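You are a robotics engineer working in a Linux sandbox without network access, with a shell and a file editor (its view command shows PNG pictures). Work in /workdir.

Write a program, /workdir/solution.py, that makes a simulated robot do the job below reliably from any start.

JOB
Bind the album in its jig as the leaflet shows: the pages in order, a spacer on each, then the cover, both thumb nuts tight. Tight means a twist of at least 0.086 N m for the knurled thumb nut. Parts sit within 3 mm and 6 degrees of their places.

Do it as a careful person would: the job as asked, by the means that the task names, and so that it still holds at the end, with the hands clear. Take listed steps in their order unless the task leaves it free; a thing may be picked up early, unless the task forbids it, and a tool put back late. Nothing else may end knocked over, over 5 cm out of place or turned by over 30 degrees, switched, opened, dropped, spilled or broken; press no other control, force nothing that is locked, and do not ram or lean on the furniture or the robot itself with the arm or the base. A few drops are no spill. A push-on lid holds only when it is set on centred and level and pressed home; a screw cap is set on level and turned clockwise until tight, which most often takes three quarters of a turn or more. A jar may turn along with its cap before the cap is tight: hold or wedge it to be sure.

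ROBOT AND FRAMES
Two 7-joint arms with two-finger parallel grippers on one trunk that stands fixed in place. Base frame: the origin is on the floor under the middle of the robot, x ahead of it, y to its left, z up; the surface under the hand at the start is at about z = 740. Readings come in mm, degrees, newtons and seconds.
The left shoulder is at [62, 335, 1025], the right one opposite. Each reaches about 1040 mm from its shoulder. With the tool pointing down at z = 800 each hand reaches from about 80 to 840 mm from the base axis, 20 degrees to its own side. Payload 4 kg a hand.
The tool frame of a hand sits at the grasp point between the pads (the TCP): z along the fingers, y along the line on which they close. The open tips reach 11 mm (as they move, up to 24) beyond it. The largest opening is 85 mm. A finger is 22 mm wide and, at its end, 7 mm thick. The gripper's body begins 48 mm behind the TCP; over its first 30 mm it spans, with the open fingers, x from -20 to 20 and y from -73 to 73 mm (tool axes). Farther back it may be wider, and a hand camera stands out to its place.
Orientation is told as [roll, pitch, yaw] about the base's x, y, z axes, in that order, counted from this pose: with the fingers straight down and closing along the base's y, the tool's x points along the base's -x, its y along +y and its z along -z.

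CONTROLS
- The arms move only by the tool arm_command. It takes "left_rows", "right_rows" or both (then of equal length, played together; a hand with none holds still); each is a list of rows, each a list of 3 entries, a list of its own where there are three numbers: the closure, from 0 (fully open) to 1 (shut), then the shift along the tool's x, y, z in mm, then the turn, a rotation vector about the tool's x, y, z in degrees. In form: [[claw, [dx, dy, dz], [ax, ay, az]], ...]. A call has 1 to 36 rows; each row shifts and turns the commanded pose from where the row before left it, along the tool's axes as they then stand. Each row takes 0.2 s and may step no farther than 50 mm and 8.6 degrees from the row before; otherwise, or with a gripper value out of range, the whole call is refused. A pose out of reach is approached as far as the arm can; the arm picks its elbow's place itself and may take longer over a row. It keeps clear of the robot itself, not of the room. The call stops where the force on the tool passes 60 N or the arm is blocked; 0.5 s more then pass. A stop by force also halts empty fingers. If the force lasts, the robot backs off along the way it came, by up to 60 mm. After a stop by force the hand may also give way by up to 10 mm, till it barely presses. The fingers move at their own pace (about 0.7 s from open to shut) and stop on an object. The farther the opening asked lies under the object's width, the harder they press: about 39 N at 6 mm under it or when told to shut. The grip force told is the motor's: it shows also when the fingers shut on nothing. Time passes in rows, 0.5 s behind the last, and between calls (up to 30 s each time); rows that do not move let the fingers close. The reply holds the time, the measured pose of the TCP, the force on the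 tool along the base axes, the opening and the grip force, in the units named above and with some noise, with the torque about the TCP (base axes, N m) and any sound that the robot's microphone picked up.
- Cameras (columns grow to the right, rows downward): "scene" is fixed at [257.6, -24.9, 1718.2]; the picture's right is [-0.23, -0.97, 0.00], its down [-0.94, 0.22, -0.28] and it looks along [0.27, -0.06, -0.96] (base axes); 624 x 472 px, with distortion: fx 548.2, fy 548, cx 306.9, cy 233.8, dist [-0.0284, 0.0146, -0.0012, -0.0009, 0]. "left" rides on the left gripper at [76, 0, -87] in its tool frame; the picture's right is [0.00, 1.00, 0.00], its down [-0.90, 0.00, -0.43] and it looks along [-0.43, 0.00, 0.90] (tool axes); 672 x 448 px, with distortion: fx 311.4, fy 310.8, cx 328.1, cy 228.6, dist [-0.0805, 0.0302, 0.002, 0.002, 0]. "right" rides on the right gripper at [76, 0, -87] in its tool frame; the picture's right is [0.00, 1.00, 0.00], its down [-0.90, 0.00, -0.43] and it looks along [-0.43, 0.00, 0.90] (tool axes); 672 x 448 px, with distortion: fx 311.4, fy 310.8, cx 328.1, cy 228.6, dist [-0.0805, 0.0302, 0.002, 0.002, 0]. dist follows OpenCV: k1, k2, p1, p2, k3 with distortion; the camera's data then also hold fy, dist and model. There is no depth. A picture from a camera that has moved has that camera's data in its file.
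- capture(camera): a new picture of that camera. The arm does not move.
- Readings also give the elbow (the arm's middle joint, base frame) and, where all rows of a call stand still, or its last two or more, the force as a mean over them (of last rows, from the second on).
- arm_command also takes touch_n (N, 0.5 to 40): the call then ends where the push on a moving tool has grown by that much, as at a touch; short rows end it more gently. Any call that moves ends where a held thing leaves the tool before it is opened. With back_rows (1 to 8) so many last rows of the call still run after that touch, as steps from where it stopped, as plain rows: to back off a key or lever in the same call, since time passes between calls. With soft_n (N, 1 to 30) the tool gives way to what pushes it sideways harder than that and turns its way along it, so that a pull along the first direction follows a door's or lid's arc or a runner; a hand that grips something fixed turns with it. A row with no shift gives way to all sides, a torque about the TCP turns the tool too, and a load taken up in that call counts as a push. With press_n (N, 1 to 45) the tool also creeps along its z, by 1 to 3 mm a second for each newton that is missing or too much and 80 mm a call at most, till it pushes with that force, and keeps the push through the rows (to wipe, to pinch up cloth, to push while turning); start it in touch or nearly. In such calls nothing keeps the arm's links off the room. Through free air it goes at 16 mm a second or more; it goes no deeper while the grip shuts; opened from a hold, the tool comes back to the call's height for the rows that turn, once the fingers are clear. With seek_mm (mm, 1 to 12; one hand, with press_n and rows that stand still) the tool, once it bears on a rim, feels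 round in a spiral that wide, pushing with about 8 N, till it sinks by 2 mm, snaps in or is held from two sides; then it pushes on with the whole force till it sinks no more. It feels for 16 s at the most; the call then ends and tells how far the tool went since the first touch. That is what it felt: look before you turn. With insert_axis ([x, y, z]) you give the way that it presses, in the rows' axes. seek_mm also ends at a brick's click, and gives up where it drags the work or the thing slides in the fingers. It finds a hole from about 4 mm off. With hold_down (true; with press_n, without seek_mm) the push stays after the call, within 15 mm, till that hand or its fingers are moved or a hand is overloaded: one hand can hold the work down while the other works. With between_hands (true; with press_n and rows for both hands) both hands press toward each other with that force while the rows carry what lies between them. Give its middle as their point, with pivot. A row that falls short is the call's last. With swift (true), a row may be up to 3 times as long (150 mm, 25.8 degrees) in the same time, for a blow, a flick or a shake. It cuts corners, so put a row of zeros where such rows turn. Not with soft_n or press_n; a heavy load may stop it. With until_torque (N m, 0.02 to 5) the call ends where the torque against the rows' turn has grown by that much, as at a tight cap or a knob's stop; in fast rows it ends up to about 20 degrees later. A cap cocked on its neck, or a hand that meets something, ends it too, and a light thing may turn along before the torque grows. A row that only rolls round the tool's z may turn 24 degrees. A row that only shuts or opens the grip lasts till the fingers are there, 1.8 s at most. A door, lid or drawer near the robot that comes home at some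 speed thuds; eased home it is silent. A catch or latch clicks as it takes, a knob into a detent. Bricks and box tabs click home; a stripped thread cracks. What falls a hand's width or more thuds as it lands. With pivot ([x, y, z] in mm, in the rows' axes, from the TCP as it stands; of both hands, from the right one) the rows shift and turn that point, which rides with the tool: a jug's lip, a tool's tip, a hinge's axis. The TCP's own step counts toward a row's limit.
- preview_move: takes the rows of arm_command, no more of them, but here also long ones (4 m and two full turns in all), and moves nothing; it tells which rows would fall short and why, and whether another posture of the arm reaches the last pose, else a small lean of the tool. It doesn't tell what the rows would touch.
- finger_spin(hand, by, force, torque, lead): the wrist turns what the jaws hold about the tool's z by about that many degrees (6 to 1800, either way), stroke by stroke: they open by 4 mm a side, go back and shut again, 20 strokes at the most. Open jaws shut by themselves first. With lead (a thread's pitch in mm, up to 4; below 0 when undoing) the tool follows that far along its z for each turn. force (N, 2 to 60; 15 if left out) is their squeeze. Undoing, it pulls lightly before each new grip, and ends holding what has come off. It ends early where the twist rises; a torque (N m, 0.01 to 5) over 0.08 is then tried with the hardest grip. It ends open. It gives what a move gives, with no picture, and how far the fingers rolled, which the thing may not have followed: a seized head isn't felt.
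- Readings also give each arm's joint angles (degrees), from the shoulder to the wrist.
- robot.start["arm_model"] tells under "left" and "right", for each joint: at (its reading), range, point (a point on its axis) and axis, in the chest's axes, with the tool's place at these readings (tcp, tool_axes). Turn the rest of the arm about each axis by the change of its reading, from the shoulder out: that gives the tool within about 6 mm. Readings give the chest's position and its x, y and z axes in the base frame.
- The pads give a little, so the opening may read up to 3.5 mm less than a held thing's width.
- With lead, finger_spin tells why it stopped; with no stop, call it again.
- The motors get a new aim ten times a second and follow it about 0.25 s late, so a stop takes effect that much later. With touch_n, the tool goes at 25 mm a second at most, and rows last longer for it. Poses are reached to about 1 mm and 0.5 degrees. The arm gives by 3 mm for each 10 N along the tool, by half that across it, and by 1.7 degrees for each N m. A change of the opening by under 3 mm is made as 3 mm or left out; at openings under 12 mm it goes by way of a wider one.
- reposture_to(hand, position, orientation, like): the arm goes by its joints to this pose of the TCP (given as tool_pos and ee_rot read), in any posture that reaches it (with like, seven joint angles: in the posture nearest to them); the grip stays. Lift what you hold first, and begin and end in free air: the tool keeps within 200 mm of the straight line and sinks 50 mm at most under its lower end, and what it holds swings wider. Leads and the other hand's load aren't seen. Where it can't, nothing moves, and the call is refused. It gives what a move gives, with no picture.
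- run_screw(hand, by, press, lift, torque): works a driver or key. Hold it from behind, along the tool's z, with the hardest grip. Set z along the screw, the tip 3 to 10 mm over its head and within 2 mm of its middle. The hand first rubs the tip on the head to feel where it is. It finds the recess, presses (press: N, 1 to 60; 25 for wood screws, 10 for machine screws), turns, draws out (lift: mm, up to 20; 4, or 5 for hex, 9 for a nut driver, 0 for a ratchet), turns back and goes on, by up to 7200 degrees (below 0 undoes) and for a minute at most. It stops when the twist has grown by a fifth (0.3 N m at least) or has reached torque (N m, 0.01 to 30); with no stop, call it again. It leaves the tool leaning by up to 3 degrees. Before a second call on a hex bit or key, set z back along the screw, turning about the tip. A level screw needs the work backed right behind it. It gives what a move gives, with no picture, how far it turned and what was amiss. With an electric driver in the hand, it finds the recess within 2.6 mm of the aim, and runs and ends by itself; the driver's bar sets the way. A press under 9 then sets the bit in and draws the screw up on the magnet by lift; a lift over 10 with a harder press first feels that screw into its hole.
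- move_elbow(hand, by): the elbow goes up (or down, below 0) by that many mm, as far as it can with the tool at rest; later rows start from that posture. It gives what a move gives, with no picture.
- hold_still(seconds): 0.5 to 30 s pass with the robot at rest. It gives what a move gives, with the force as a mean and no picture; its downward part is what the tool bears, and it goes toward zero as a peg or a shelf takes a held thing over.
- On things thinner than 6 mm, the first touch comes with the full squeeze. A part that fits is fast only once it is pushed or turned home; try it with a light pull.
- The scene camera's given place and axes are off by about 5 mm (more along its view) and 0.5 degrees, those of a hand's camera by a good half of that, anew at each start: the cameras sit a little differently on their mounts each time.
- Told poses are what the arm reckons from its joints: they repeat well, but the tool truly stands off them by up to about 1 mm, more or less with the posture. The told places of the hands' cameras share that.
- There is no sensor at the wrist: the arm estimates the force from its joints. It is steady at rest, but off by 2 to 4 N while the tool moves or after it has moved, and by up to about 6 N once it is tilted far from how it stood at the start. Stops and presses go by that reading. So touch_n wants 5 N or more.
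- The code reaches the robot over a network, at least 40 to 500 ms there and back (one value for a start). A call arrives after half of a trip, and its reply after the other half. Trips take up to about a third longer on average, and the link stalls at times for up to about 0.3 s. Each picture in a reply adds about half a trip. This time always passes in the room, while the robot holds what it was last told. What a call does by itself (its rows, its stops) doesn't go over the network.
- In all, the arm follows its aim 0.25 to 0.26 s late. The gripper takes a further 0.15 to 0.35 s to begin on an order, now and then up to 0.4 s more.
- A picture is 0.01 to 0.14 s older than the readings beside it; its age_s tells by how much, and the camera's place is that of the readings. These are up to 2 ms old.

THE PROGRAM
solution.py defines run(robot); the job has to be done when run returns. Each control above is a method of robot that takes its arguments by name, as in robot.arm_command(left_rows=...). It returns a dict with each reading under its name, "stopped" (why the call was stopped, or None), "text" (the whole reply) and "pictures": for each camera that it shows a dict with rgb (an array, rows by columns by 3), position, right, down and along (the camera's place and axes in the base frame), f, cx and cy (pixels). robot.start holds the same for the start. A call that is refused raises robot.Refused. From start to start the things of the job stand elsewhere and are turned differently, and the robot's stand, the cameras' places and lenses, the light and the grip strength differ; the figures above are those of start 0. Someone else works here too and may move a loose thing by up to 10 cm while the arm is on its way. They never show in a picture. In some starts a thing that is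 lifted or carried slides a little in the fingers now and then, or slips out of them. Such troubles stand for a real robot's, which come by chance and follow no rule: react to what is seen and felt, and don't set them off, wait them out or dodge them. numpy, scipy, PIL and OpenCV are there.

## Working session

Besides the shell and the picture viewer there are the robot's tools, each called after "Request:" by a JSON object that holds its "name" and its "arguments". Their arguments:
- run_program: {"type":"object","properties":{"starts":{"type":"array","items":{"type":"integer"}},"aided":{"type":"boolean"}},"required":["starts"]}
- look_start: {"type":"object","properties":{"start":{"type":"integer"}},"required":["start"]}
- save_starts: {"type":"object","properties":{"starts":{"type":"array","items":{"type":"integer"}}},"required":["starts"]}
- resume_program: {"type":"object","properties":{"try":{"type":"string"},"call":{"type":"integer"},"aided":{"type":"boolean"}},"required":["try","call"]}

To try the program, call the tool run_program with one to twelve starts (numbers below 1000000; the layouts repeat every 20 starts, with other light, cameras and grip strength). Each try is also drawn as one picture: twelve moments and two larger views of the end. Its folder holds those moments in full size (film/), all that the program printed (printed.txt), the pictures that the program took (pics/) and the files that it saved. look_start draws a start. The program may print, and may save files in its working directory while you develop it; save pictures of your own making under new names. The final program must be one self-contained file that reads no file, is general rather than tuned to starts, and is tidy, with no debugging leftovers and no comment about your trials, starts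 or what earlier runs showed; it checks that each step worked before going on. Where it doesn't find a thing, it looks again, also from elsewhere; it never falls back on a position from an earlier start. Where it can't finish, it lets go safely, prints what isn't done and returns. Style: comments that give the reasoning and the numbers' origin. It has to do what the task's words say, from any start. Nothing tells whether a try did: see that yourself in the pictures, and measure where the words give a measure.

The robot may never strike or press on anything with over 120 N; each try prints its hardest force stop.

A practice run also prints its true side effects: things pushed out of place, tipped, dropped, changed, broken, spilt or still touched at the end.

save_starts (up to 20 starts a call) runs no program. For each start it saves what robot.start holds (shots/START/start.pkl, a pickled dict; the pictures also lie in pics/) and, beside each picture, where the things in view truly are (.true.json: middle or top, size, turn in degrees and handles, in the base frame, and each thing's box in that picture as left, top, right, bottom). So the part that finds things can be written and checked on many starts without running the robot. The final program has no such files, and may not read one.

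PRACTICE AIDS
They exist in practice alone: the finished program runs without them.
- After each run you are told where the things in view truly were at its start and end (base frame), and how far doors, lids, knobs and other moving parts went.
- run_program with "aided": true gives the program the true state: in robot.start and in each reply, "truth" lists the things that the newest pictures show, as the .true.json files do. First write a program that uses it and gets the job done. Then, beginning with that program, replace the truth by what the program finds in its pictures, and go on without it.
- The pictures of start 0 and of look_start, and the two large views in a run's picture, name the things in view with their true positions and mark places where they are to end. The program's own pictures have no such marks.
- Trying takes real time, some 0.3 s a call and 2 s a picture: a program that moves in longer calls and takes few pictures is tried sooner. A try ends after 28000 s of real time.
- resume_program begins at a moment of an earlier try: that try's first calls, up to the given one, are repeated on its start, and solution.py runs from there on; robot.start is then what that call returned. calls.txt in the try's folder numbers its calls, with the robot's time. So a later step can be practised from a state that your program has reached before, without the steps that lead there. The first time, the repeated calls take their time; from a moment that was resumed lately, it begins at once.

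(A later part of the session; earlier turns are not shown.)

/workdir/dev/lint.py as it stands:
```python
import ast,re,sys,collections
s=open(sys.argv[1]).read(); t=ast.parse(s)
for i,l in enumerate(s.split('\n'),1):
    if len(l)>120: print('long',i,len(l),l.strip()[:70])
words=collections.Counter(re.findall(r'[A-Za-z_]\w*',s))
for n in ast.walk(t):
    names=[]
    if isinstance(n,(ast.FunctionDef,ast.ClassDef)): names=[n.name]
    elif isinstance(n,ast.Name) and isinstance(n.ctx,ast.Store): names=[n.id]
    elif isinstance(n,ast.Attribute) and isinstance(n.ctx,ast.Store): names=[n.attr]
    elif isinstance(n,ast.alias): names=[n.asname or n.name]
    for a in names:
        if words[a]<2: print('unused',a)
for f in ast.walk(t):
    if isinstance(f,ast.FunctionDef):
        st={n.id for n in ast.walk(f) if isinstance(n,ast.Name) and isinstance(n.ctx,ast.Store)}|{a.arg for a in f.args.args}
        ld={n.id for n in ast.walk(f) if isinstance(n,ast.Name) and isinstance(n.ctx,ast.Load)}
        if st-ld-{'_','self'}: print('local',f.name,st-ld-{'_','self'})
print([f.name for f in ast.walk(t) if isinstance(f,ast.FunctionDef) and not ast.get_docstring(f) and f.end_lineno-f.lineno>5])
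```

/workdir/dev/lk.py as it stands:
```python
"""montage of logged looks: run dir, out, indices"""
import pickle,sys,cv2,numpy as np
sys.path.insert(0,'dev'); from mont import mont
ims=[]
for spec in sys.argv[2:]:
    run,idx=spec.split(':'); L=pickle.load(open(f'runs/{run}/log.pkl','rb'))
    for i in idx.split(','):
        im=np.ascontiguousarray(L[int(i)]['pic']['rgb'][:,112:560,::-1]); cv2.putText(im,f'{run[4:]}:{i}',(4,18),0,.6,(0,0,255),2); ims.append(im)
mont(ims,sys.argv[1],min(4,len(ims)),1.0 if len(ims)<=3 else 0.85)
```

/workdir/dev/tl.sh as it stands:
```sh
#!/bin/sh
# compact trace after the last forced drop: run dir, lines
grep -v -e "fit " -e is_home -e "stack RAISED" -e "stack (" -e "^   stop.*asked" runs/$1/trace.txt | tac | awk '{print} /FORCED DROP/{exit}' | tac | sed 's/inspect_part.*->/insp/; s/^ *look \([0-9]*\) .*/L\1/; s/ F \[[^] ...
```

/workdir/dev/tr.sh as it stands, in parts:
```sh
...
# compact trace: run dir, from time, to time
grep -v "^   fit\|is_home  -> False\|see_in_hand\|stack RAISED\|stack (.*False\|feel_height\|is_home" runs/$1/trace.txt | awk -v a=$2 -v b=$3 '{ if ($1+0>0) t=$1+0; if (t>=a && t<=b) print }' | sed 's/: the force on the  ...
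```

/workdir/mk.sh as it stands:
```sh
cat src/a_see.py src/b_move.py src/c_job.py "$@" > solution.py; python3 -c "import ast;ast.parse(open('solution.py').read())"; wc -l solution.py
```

Request:
{"name": "run_program", "arguments": {"starts": [8,9,10,11,12,14,16,19], "aided": true}}

```text
start 8: the program ran to its end; ended at 1034 s after 647 calls; force stops 0; side effects: none; picture: runs/047_start8/film.png
truly, at the start (base frame, mm): pink album page middle [670.0, -302.0, 760.0], turned -88.0 degrees; spacer strip middle [670.0, 117.0, 759.0], turned -90.0 degrees; green album page middle [670.0, 191.0, 760.0], turned -92.0 degrees; spacer strip middle [670.0, 270.0, 759.0], turned -90.0 degrees; yellow album page middle [670.0, 44.0, 760.0], turned -89.0 degrees; spacer strip middle [670.0, -378.0, 759.0], turned -90.0 degrees; front cover middle [670.0, -205.0, 759.0], turned -91.0 degrees; knurled thumb nut middle [546.0, -144.0, 754.0], turned -8.0 degrees; knurled thumb nut middle [517.0, -42.0, 754.0], turned -128.0 degrees; album project board middle [630.0, -80.0, 750.0], turned -90.0 degrees; back cover middle [670.0, -80.0, 771.0], turned -90.0 degrees
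truly, at the end (base frame, mm): pink album page middle [660.0, -92.0, 764.0], turned -81.0 degrees; green album page middle [661.0, -92.0, 769.0], turned -81.0 degrees; spacer strip middle [657.0, -70.0, 770.0], turned -81.0 degrees; yellow album page middle [661.0, -93.0, 774.0], turned -81.0 degrees; spacer strip middle [536.0, 60.0, 749.0], turned -90.0 degrees; front cover middle [652.0, -204.0, 759.0], turned -90.0 degrees; knurled thumb nut middle [546.0, -144.0, 754.0], turned -8.0 degrees; knurled thumb nut middle [517.0, -42.0, 754.0], turned -128.0 degrees
Trying again: forced drop.
Trying again: forced drop.
Trying again: forced drop.
Trying again: forced drop.
Trying again: forced drop.
Trying again: forced drop.
Trying again: a finger came down on something.
Trying again: the right arm did not get there (out of reach).
Trying again: the right arm did not get there (out of reach).
Trying again: the right arm did not get there (out of reach).
Trying again: the fingers do not hold it.
Trying again: the fingers do not hold it.
Trying again: the fingers do not hold it.
Trying again: a finger came down on something.
Stopped, as a step failed too often. Not done: spacer, cover, thumb nut, thumb nut.

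start 9: the program ran to its end; ended at 810 s after 572 calls; force stops 0; side effects: none; picture: runs/047_start9/film.png
truly, at the start (base frame, mm): pink album page middle [520.0, -352.0, 760.0], turned -88.0 degrees; spacer strip middle [520.0, 67.0, 759.0], turned -90.0 degrees; green album page middle [520.0, 141.0, 760.0], turned -92.0 degrees; spacer strip middle [520.0, 220.0, 759.0], turned -90.0 degrees; yellow album page middle [520.0, -6.0, 760.0], turned -89.0 degrees; spacer strip middle [520.0, -428.0, 759.0], turned -90.0 degrees; front cover middle [520.0, -255.0, 759.0], turned -91.0 degrees; knurled thumb nut middle [407.0, -436.0, 754.0], turned -164.0 degrees; knurled thumb nut middle [306.0, -225.0, 749.0], turned -86.0 degrees; back cover middle [520.0, -130.0, 771.0], turned -90.0 degrees; album leaflet middle [789.0, -112.0, 873.0], turned -84.0 degrees; album project board middle [480.0, -130.0, 750.0], turned -90.0 degrees
truly, at the end (base frame, mm): pink album page middle [520.0, -132.0, 767.0], turned -90.0 degrees; spacer strip middle [520.0, 67.0, 759.0], turned -90.0 degrees; green album page middle [520.0, 141.0, 760.0], turned -92.0 degrees; spacer strip middle [520.0, 220.0, 759.0], turned -90.0 degrees; yellow album page middle [520.0, -6.0, 760.0], turned -89.0 degrees; spacer strip middle [520.0, -428.0, 759.0], turned -90.0 degrees; front cover middle [521.0, -127.0, 763.0], turned -90.0 degrees; knurled thumb nut middle [407.0, -436.0, 754.0], turned -164.0 degrees; knurled thumb nut middle [306.0, -225.0, 749.0], turned -86.0 degrees
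Trying again: forced drop.
Trying again: the fingers do not hold it.
Trying again: the fingers do not hold it.
Trying again: the right arm did not get there (out of reach).
Stopped, as a step failed too often. Not done: pink page, spacer, green page, spacer, yellow page, spacer, cover, thumb nut, thumb nut.

start 10: the program ran to its end; ended at 869 s after 570 calls; force stops 0; side effects: none; picture: runs/047_start10/film.png
truly, at the start (base frame, mm): pink album page middle [520.0, -302.0, 760.0], turned -88.0 degrees; spacer strip middle [520.0, 117.0, 759.0], turned -90.0 degrees; green album page middle [520.0, 191.0, 760.0], turned -92.0 degrees; spacer strip middle [520.0, 270.0, 759.0], turned -90.0 degrees; yellow album page middle [520.0, 44.0, 760.0], turned -89.0 degrees; spacer strip middle [520.0, -378.0, 759.0], turned -90.0 degrees; front cover middle [520.0, -205.0, 759.0], turned -91.0 degrees; knurled thumb nut middle [344.0, -96.0, 754.0], turned -141.0 degrees; knurled thumb nut middle [414.0, -8.0, 754.0], turned 83.0 degrees; back cover middle [520.0, -80.0, 771.0], turned -90.0 degrees; album project board middle [480.0, -80.0, 750.0], turned -90.0 degrees
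truly, at the end (base frame, mm): pink album page middle [520.0, -83.0, 762.0], turned -90.0 degrees; spacer strip middle [519.0, -61.0, 763.0], turned -90.0 degrees; green album page middle [520.0, -83.0, 767.0], turned -90.0 degrees; yellow album page middle [520.0, -82.0, 772.0], turned -90.0 degrees; spacer strip middle [521.0, -60.0, 773.0], turned -90.0 degrees; front cover middle [509.0, -134.0, 762.0], turned -89.0 degrees; knurled thumb nut middle [344.0, -96.0, 754.0], turned -141.0 degrees; knurled thumb nut middle [414.0, -8.0, 754.0], turned 83.0 degrees
Trying again: forced drop.
Trying again: forced drop.
Trying again: forced drop.
Trying again: forced drop.
Trying again: forced drop.
Trying again: forced drop.
Trying again: a finger came down on something.
Trying again: a finger came down on something.
Trying again: the fingers do not hold it.
Trying again: forced drop.
Trying again: the fingers do not hold it.
Trying again: the fingers do not hold it.
Trying again: the fingers do not hold it.
Trying again: the fingers do not hold it.
Trying again: the fingers do not hold it.
Trying again: the fingers do not hold it.
Trying again: the fingers do not hold it.
Trying again: the fingers do not hold it.
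Trying again: the fingers do not hold it.
Trying again: the fingers do not hold it.
Trying again: the fingers do not hold it.
Trying again: the fingers do not hold it.
Trying again: the fingers do not hold it.
Trying again: the fingers do not hold it.
Trying again: the fingers do not hold it.
Trying again: the fingers do not hold it.
Trying again: the fingers do not hold it.
Trying again: the fingers do not hold it.
Trying again: the fingers do not hold it.
Stopped, as a step failed too often. Not done: cover, thumb nut, thumb nut.

start 11: the program ran to its end; ended at 632 s after 437 calls; force stops 0; side effects: none; picture: runs/047_start11/film.png
truly, at the start (base frame, mm): pink album page middle [520.0, -402.0, 760.0], turned -88.0 degrees; spacer strip middle [520.0, 17.0, 759.0], turned -90.0 degrees; green album page middle [520.0, 91.0, 760.0], turned -92.0 degrees; spacer strip middle [520.0, 170.0, 759.0], turned -90.0 degrees; yellow album page middle [520.0, -56.0, 760.0], turned -89.0 degrees; spacer strip middle [520.0, -478.0, 759.0], turned -90.0 degrees; front cover middle [520.0, -305.0, 759.0], turned -91.0 degrees; knurled thumb nut middle [373.0, -47.0, 754.0], turned 152.0 degrees; knurled thumb nut middle [324.0, -408.0, 754.0], turned -24.0 degrees; album project board middle [480.0, -180.0, 750.0], turned -90.0 degrees; back cover middle [520.0, -180.0, 771.0], turned -90.0 degrees
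truly, at the end (base frame, mm): pink album page middle [520.0, -185.0, 762.0], turned -90.0 degrees; spacer strip middle [520.0, -161.0, 763.0], turned -90.0 degrees; green album page middle [519.0, -184.0, 767.0], turned -90.0 degrees; spacer strip middle [519.0, -161.0, 773.0], turned -90.0 degrees; yellow album page middle [520.0, -184.0, 772.0], turned -90.0 degrees; front cover middle [520.0, -181.0, 776.0], turned -90.0 degrees; knurled thumb nut middle [372.0, -47.0, 754.0], turned 152.0 degrees; knurled thumb nut middle [323.0, -408.0, 754.0], turned -24.0 degrees
Trying again: forced drop.
Trying again: forced drop.
Trying again: the fingers do not hold it.
Trying again: forced drop.
Trying again: forced drop.
Trying again: a finger came down on something.
Trying again: the fingers do not hold it.
Trying again: forced drop.
Trying again: forced drop.
Trying again: a finger came down on something.
Trying again: a finger came down on something.
Trying again: the fingers do not hold it.
Trying again: the fingers do not hold it.
Trying again: forced drop.
The album is bound.

start 12: the program ran to its end; ended at 551 s after 322 calls; force stops 0; side effects: none; picture: runs/047_start12/film.png
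truly, at the start (base frame, mm): pink album page middle [670.0, -352.0, 760.0], turned -88.0 degrees; spacer strip middle [670.0, 67.0, 759.0], turned -90.0 degrees; green album page middle [670.0, 141.0, 760.0], turned -92.0 degrees; spacer strip middle [670.0, 220.0, 759.0], turned -90.0 degrees; yellow album page middle [670.0, -6.0, 760.0], turned -89.0 degrees; spacer strip middle [670.0, -428.0, 759.0], turned -90.0 degrees; front cover middle [670.0, -255.0, 759.0], turned -91.0 degrees; knurled thumb nut middle [563.0, -66.0, 754.0], turned -5.0 degrees; knurled thumb nut middle [539.0, -373.0, 754.0], turned -161.0 degrees; album project board middle [630.0, -130.0, 750.0], turned -90.0 degrees; back cover middle [670.0, -130.0, 771.0], turned -90.0 degrees; fern-stamped pink t-shirt middle [691.0, 820.0, 742.0], its own corners (two of the hem, then the upper outer ends) [[459.0, 987.0, 742.0], [459.0, 654.0, 742.0], [806.0, 568.0, 743.0], [806.0, 1073.0, 743.0]], the middle of its top edge [894.0, 820.0, 742.0], 100% lying open
truly, at the end (base frame, mm): pink album page middle [670.0, -133.0, 762.0], turned -90.0 degrees; green album page middle [671.0, -134.0, 767.0], turned -90.0 degrees; spacer strip middle [671.0, -110.0, 773.0], turned -90.0 degrees; yellow album page middle [671.0, -134.0, 772.0], turned -90.0 degrees; front cover middle [671.0, -130.0, 776.0], turned -90.0 degrees; knurled thumb nut middle [563.0, -66.0, 754.0], turned -5.0 degrees; knurled thumb nut middle [539.0, -373.0, 754.0], turned -161.0 degrees
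Trying again: forced drop.
Trying again: forced drop.
Trying again: forced drop.
Trying again: forced drop.
Trying again: forced drop.
Trying again: forced drop.
Trying again: forced drop.
The album is bound.

start 14: the program ran to its end; ended at 1354 s after 759 calls; force stops 0; side effects: none; picture: runs/047_start14/film.png
truly, at the start (base frame, mm): pink album page middle [570.0, -302.0, 760.0], turned -88.0 degrees; spacer strip middle [570.0, 117.0, 759.0], turned -90.0 degrees; green album page middle [570.0, 191.0, 760.0], turned -92.0 degrees; spacer strip middle [570.0, 270.0, 759.0], turned -90.0 degrees; yellow album page middle [570.0, 44.0, 760.0], turned -89.0 degrees; spacer strip middle [570.0, -378.0, 759.0], turned -90.0 degrees; front cover middle [570.0, -205.0, 759.0], turned -91.0 degrees; knurled thumb nut middle [632.0, -415.0, 754.0], turned -65.0 degrees; knurled thumb nut middle [457.0, -63.0, 754.0], turned -157.0 degrees; back cover middle [570.0, -80.0, 771.0], turned -90.0 degrees; album project board middle [530.0, -80.0, 750.0], turned -90.0 degrees; album leaflet middle [845.0, -172.0, 873.0], turned -89.0 degrees
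truly, at the end (base frame, mm): pink album page middle [570.0, -84.0, 762.0], turned -89.0 degrees; green album page middle [569.0, -83.0, 767.0], turned -90.0 degrees; spacer strip middle [570.0, -60.0, 768.0], turned -90.0 degrees; yellow album page middle [568.0, -84.0, 772.0], turned -90.0 degrees; spacer strip middle [534.0, -190.0, 761.0], turned -89.0 degrees; front cover middle [540.0, -203.0, 759.0], turned -90.0 degrees; knurled thumb nut middle [632.0, -415.0, 754.0], turned -65.0 degrees; knurled thumb nut middle [457.0, -63.0, 754.0], turned -157.0 degrees
Trying again: forced drop.
Trying again: forced drop.
Trying again: the right arm did not get there (out of reach).
Trying again: the fingers do not hold it.
Trying again: forced drop.
Trying again: forced drop.
Trying again: forced drop.
Trying again: the fingers do not hold it.
Trying again: no spacer was found.
Trying again: no spacer was found.
Trying again: the fingers do not hold it.
Trying again: the fingers do not hold it.
Trying again: the fingers do not hold it.
Trying again: no spacer was found.
Trying again: the fingers do not hold it.
Trying again: the fingers do not hold it.
Trying again: the fingers do not hold it.
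Trying again: the right arm did not get there (out of reach).
Stopped, as a step failed too often. Not done: spacer, cover, thumb nut, thumb nut.

start 16: the program ran to its end; ended at 775 s after 449 calls; force stops 0; side effects: none; picture: runs/047_start16/film.png
truly, at the start (base frame, mm): pink album page middle [670.0, -302.0, 760.0], turned -88.0 degrees; spacer strip middle [670.0, 117.0, 759.0], turned -90.0 degrees; green album page middle [670.0, 191.0, 760.0], turned -92.0 degrees; spacer strip middle [670.0, 270.0, 759.0], turned -90.0 degrees; yellow album page middle [670.0, 44.0, 760.0], turned -89.0 degrees; spacer strip middle [670.0, -378.0, 759.0], turned -90.0 degrees; front cover middle [670.0, -205.0, 759.0], turned -91.0 degrees; knurled thumb nut middle [553.0, -116.0, 754.0], turned 44.0 degrees; knurled thumb nut middle [495.0, -150.0, 754.0], turned -22.0 degrees; album project board middle [630.0, -80.0, 750.0], turned -90.0 degrees; back cover middle [670.0, -80.0, 771.0], turned -90.0 degrees
truly, at the end (base frame, mm): pink album page middle [670.0, -84.0, 762.0], turned -90.0 degrees; green album page middle [670.0, -82.0, 767.0], turned -90.0 degrees; spacer strip middle [671.0, -60.0, 773.0], turned 90.0 degrees; yellow album page middle [671.0, -83.0, 772.0], turned -90.0 degrees; front cover middle [670.0, -79.0, 776.0], turned -90.0 degrees; knurled thumb nut middle [553.0, -116.0, 754.0], turned 44.0 degrees; knurled thumb nut middle [495.0, -150.0, 754.0], turned -22.0 degrees
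Trying again: forced drop.
Trying again: forced drop.
Trying again: the fingers do not hold it.
Trying again: the fingers do not hold it.
Trying again: the fingers do not hold it.
Trying again: forced drop.
Trying again: forced drop.
Trying again: forced drop.
Trying again: forced drop.
Trying again: forced drop.
The album is bound.

start 19: the program ran to its end; ended at 614 s after 376 calls; force stops 0; side effects: none; picture: runs/047_start19/film.png
truly, at the start (base frame, mm): pink album page middle [570.0, -302.0, 760.0], turned -88.0 degrees; spacer strip middle [570.0, 117.0, 759.0], turned -90.0 degrees; green album page middle [570.0, 191.0, 760.0], turned -92.0 degrees; spacer strip middle [570.0, 270.0, 759.0], turned -90.0 degrees; yellow album page middle [570.0, 44.0, 760.0], turned -89.0 degrees; spacer strip middle [570.0, -378.0, 759.0], turned -90.0 degrees; front cover middle [570.0, -205.0, 759.0], turned -91.0 degrees; knurled thumb nut middle [650.0, -420.0, 754.0], turned -145.0 degrees; knurled thumb nut middle [582.0, -435.0, 754.0], turned -108.0 degrees; back cover middle [570.0, -80.0, 771.0], turned -90.0 degrees; album project board middle [530.0, -80.0, 750.0], turned -90.0 degrees; album leaflet middle [852.0, -166.0, 873.0], turned -94.0 degrees
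truly, at the end (base frame, mm): pink album page middle [571.0, -85.0, 762.0], turned -90.0 degrees; green album page middle [571.0, -84.0, 767.0], turned -91.0 degrees; spacer strip middle [570.0, -62.0, 773.0], turned -90.0 degrees; yellow album page middle [570.0, -85.0, 772.0], turned -90.0 degrees; front cover middle [570.0, -81.0, 776.0], turned -90.0 degrees; knurled thumb nut middle [650.0, -420.0, 754.0], turned -145.0 degrees; knurled thumb nut middle [582.0, -435.0, 754.0], turned -108.0 degrees
Trying again: forced drop.
Trying again: forced drop.
Trying again: forced drop.
Trying again: forced drop.
Trying again: forced drop.
Trying again: forced drop.
Trying again: the fingers do not hold it.
Trying again: a finger came down on something.
Trying again: a finger came down on something.
Trying again: a finger came down on something.
Trying again: forced drop.
The album is bound.
```

```bash
cd /workdir && for s in 9 10 8; do echo == $s; sh dev/tl.sh 047_start$s 34 | cut -c1-420 | head -9; done; for s in 9 10 8 14; do grep -e "FORCED" -e "look " runs/047_start$s/trace.txt | tac | awk '{print} /FORCED DROP/{exit}' | tac | head -2 | cut -c1-40 | tr '\n' ' '; echo; done
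```

```text
== 9
 FORCED DROP pink page s 0.2 still [ 519.6 -269.9 795.5 -0.1 0.0 1.7] L10 92 insp ([ 519.6 -268.9 764.0 4.4 -0.3 1.0]) costs [0.0, 1.0, 1.1, 1.1, 1.1, 1.1, 1.2, 1.2] GRIP tips [ 1.4 -26.8 1.8] w 36.0 -> 29.9 of 32.0 103 pick_part L11 103 see_in_hand L12 105 se

== 10
 FORCED DROP cover s 0.6 still [ 510.2 -111.1 797.3 -0.1 -0.4 -0.7] L79 571 insp ([ 506.8 -118.2 773.9 30.1 0.1 1.2]) costs [1.0, 1.1, 1.1, 1.1, 1.1, 1.2, 1.2] GRIP tips [ 2.4 -16.8 1. ] w 58.0 -> 42.4 of 54.0 581 pick_part NOHOLD L80 587 insp ([ 507.1 -118.2 

== 8
 FORCED DROP spacer s 1.0 still [668.3 -59.8 797.0 0.0 -0.0 -0.1]
L66 L67 538 insp ([667.6 -40.2 761.5 -11.8 0.0 0.1])
L68 L69 542 insp ([666.8 -40.3 759.6 -0. 1.3 0.3]) costs [0.8, 0.9, 0.8, 1.0, 1.0, 1.2, 1.1, 1.4] 551 drag_clear
L70 L71 558 insp ([662.0 -41.4 761.6 -10.5 0.4 1.2])
L72 L73 562 insp ([662. -41.1 761.2 -10.8 0.8 1.3]) costs [1.0, 1.1, 1.1, 1.1, 1.1, 1.2, 1.2, 1.4] 571 drag_clear
L74 L75 578 insp ([656.8 -42.0 761.8 -14.0 0.4 0.4])
L76 L77 582 insp ([656.9 -41.7 761.2 -13.4 0.8 0.5]) costs [1.0, 1.1, 1.1, 1.1, 1.1, 1.2, 1.2, 1.4] 588 pick_part RAISED a finger came down on something
L78 L79 593 insp ([656.8 -42.1 761.7 -13.8 0.6 0.4]) costs [1.0, 1.1, 1.1, 1.1, 1.1, 1.2, 1.2, 1.4] 602 drag_clear
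L80 L81 608 insp ([650.7 -43.0 763.2 -0.0 2.4 2.1]) costs [1.0, 1.1, 1.1, 1.1, 1.1, 1.2, 1.2, 1.4] 
   FORCED DROP pink page s 0.27 still [     look 10 right [-20, 36, -36, 113, 44, 
   FORCED DROP cover s 0.60 still [ 510.    look 79 right [3, 40, -37, 106, 48, 4 
   FORCED DROP spacer s 1.00 still [668.    look 66 right [13, 55, -29, 66, 36, 5 
   FORCED DROP yellow page s 0.19 still     look 58 right [34, 48, -8, 78, 18, 47 
```

```bash
cd /workdir && python3 dev/lk.py pics/f47.png 047_start9:10,11,13,14 047_start10:79,82 047_start8:68,92; for s in 9 10 8; do grep -v -e "fit " -e is_home -e "stack RAISED" -e "^   stop.*asked" -e costs runs/047_start$s/trace.txt | tac | awk '{print} /FORCED DROP/{exit}' | tac | sed 's/inspect_part.*->/insp/; s/^ *look \([0-9]*\) .*/L\1/; s/ F \[[^]]*\]//g; s/\(\.[0-9]\)[0-9]/\1/g; s/RAISED the fingers do not hold it/NOHOLD/; s/-> None//; s/\[.load.*//; s/stack (.*False//' | sed -n "$([ $s = 8 ] && echo 33,75 || echo 8,34)p" | tr '\n' ' ' | sed 's/  */ /g' | cut -c1-1000; echo; echo; done
```

```text
L12 105 see_in_hand L13 114 see_in_hand L14 122 see_in_hand L15 128 see_in_hand L16 136 see_in_hand L17 142 see_in_hand L18 151 see_in_hand L19 159 see_in_hand L20 168 see_in_hand L21 177 see_in_hand L22 182 see_in_hand L23 189 see_in_hand L24 194 see_in_hand L25 


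 GRIP tips [ -7.1 -12.8 6.8] w 58.4 -> 46.3 of 54.0 596 pick_part NOHOLD L81 601 insp ([ 507.2 -117.9 774.1 29.1 -0.4 0.9]) GRIP tips [ 10.1 -17.3 -0.5] w 58.4 -> 44.4 of 54.0 610 pick_part NOHOLD L82 617 insp ([ 507.3 -118.0 773.5 29.3 -0.0 0.5 ]) GRIP tips [-14.8 -13.9 5.7] w 58.4 -> 46.3 of 54.0 626 pick_part NOHOLD L83 631 insp ([ 507.3 -117.7 773.6 29.3 -0.2 0.4]) GRIP tips [ 17.6 -17.9 -0.1] w 58.8 -> 44.8 of 54.0 641 pick_part NOHOLD L84 648 insp ([ 507.1 -118.0 773.2 29.0 0.0 0.8]) GRIP tips [ 26.2 -17.7 -0.7] w 58.8 -> 45.2 of 54.0 657 pick_part NOHOLD L85 664 insp ([ 507.6 -117.1 773.6 29.9 -0.1 0.2]) GRIP tips [ 2.5 -16. 0.6] w 58.0 -> 44.0 of 54.0 674 pick_part NOHOLD L86 681 insp ([ 507.8 -117.7 773.1 29.2 -0.1 0.1]) GRIP tips [ -6.3 -13.1 7. ] w 58.0 -> 46.1 of 54.0 690 pick_part NOHOLD L87 


 MOVE FAILED the right arm did not get there (out of reach) goal [ 639.4 -43.5 793.1 -178.7 -3.3 -18.7] at [ 640.8 -43.9 796.3 -178.6 -3.6 -19.0] miss 3.5 [16.9, 55.0, -23.8, 72.8, 34.0, 48.2, -48.5] 616 pick_part RAISED the right arm did not get there (out of reach) L82 626 insp None L83 L84 635 survey L85 639 insp None L86 L87 647 survey L88 L89 654 insp ([650.9 -42.7 761.9 -0.0 1.9 2.7 ]) 662 drag_clear 662 L90 L91 670 insp ([647.9 -43.0 762.9 -0.0 2.4 2.9 ]) L92 L93 675 insp ([647.7 -42.8 762.2 -0.0 2.3 2.9]) MOVE FAILED the right arm did not get there (out of reach) goal [ 652.4 -42.6 792.1 -178.6 -4.6 -18.7] at [ 651. -41.8 788.8 -178.4 -4.8 -17.9] miss 3.8 [21.5, 55.3, -13.4, 70.0, 21.6, 46.6, -38.8] 683 pick_part RAISED the right arm did not get there (out of reach) L94 L95 694 insp ([649.4 -31.6 760.7 0.0 0.1 -7.2]) MOVE FAILED the right arm did not get there (out of reach) goal [662. -33.2 790.6 177.9 -11.2 18.7 ] at [662.3 -32.6 792.8 177.7 -10.8 19.1] miss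 2.2 [28.5, 56.3, 
```

View /workdir/pics/f47.png

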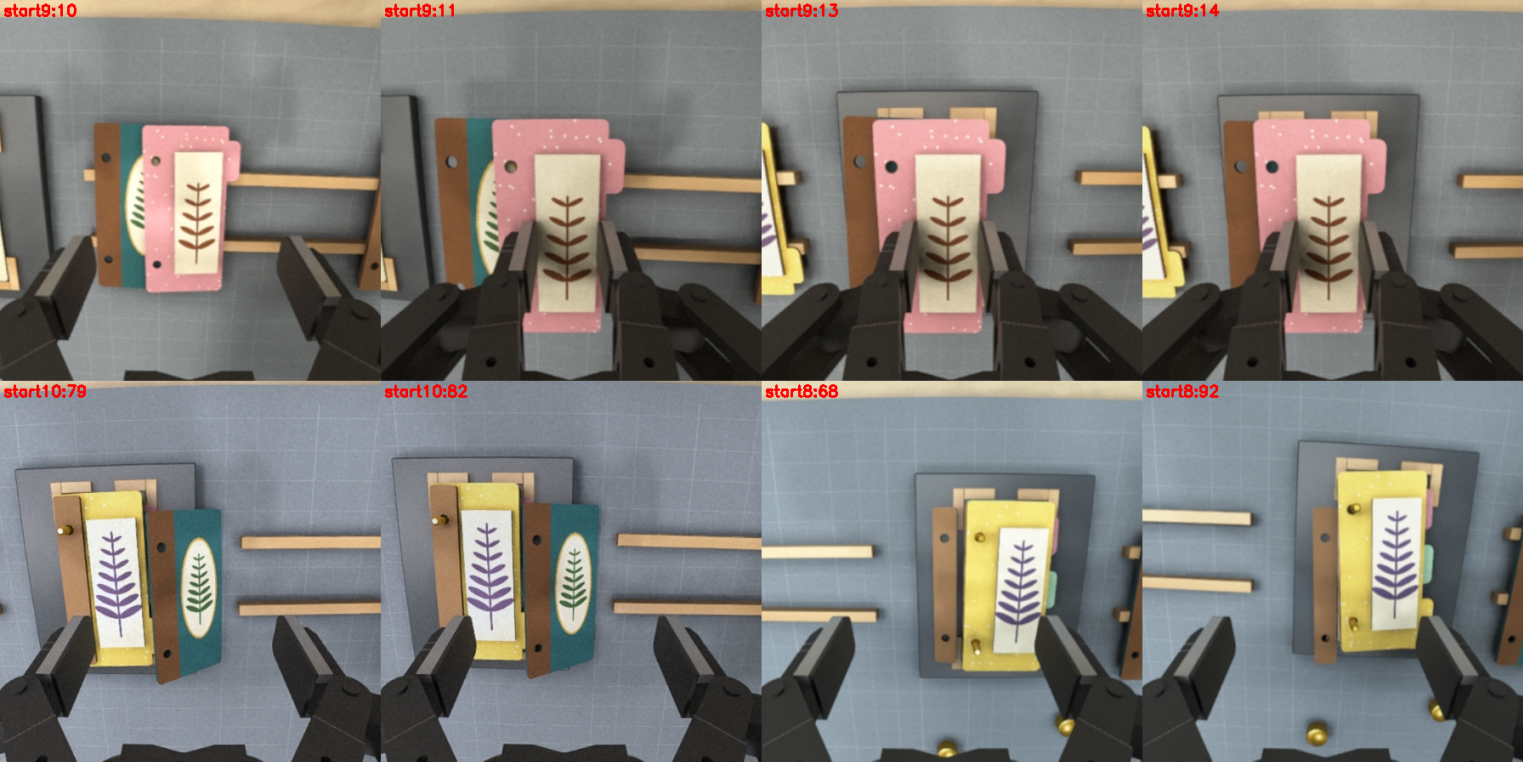

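```bash
cd /workdir && sh mk.sh && python3 dev/lint.py solution.py; wc -l solution.py src/*; diff -r src dev/src_047 && echo same
```

```text
1444 solution.py
['run', '__init__', '__init__', '__init__', '__init__', '__init__']
  1444 solution.py
   564 src/a_see.py
   177 src/b_move.py
   703 src/c_job.py
  2888 total
same
```

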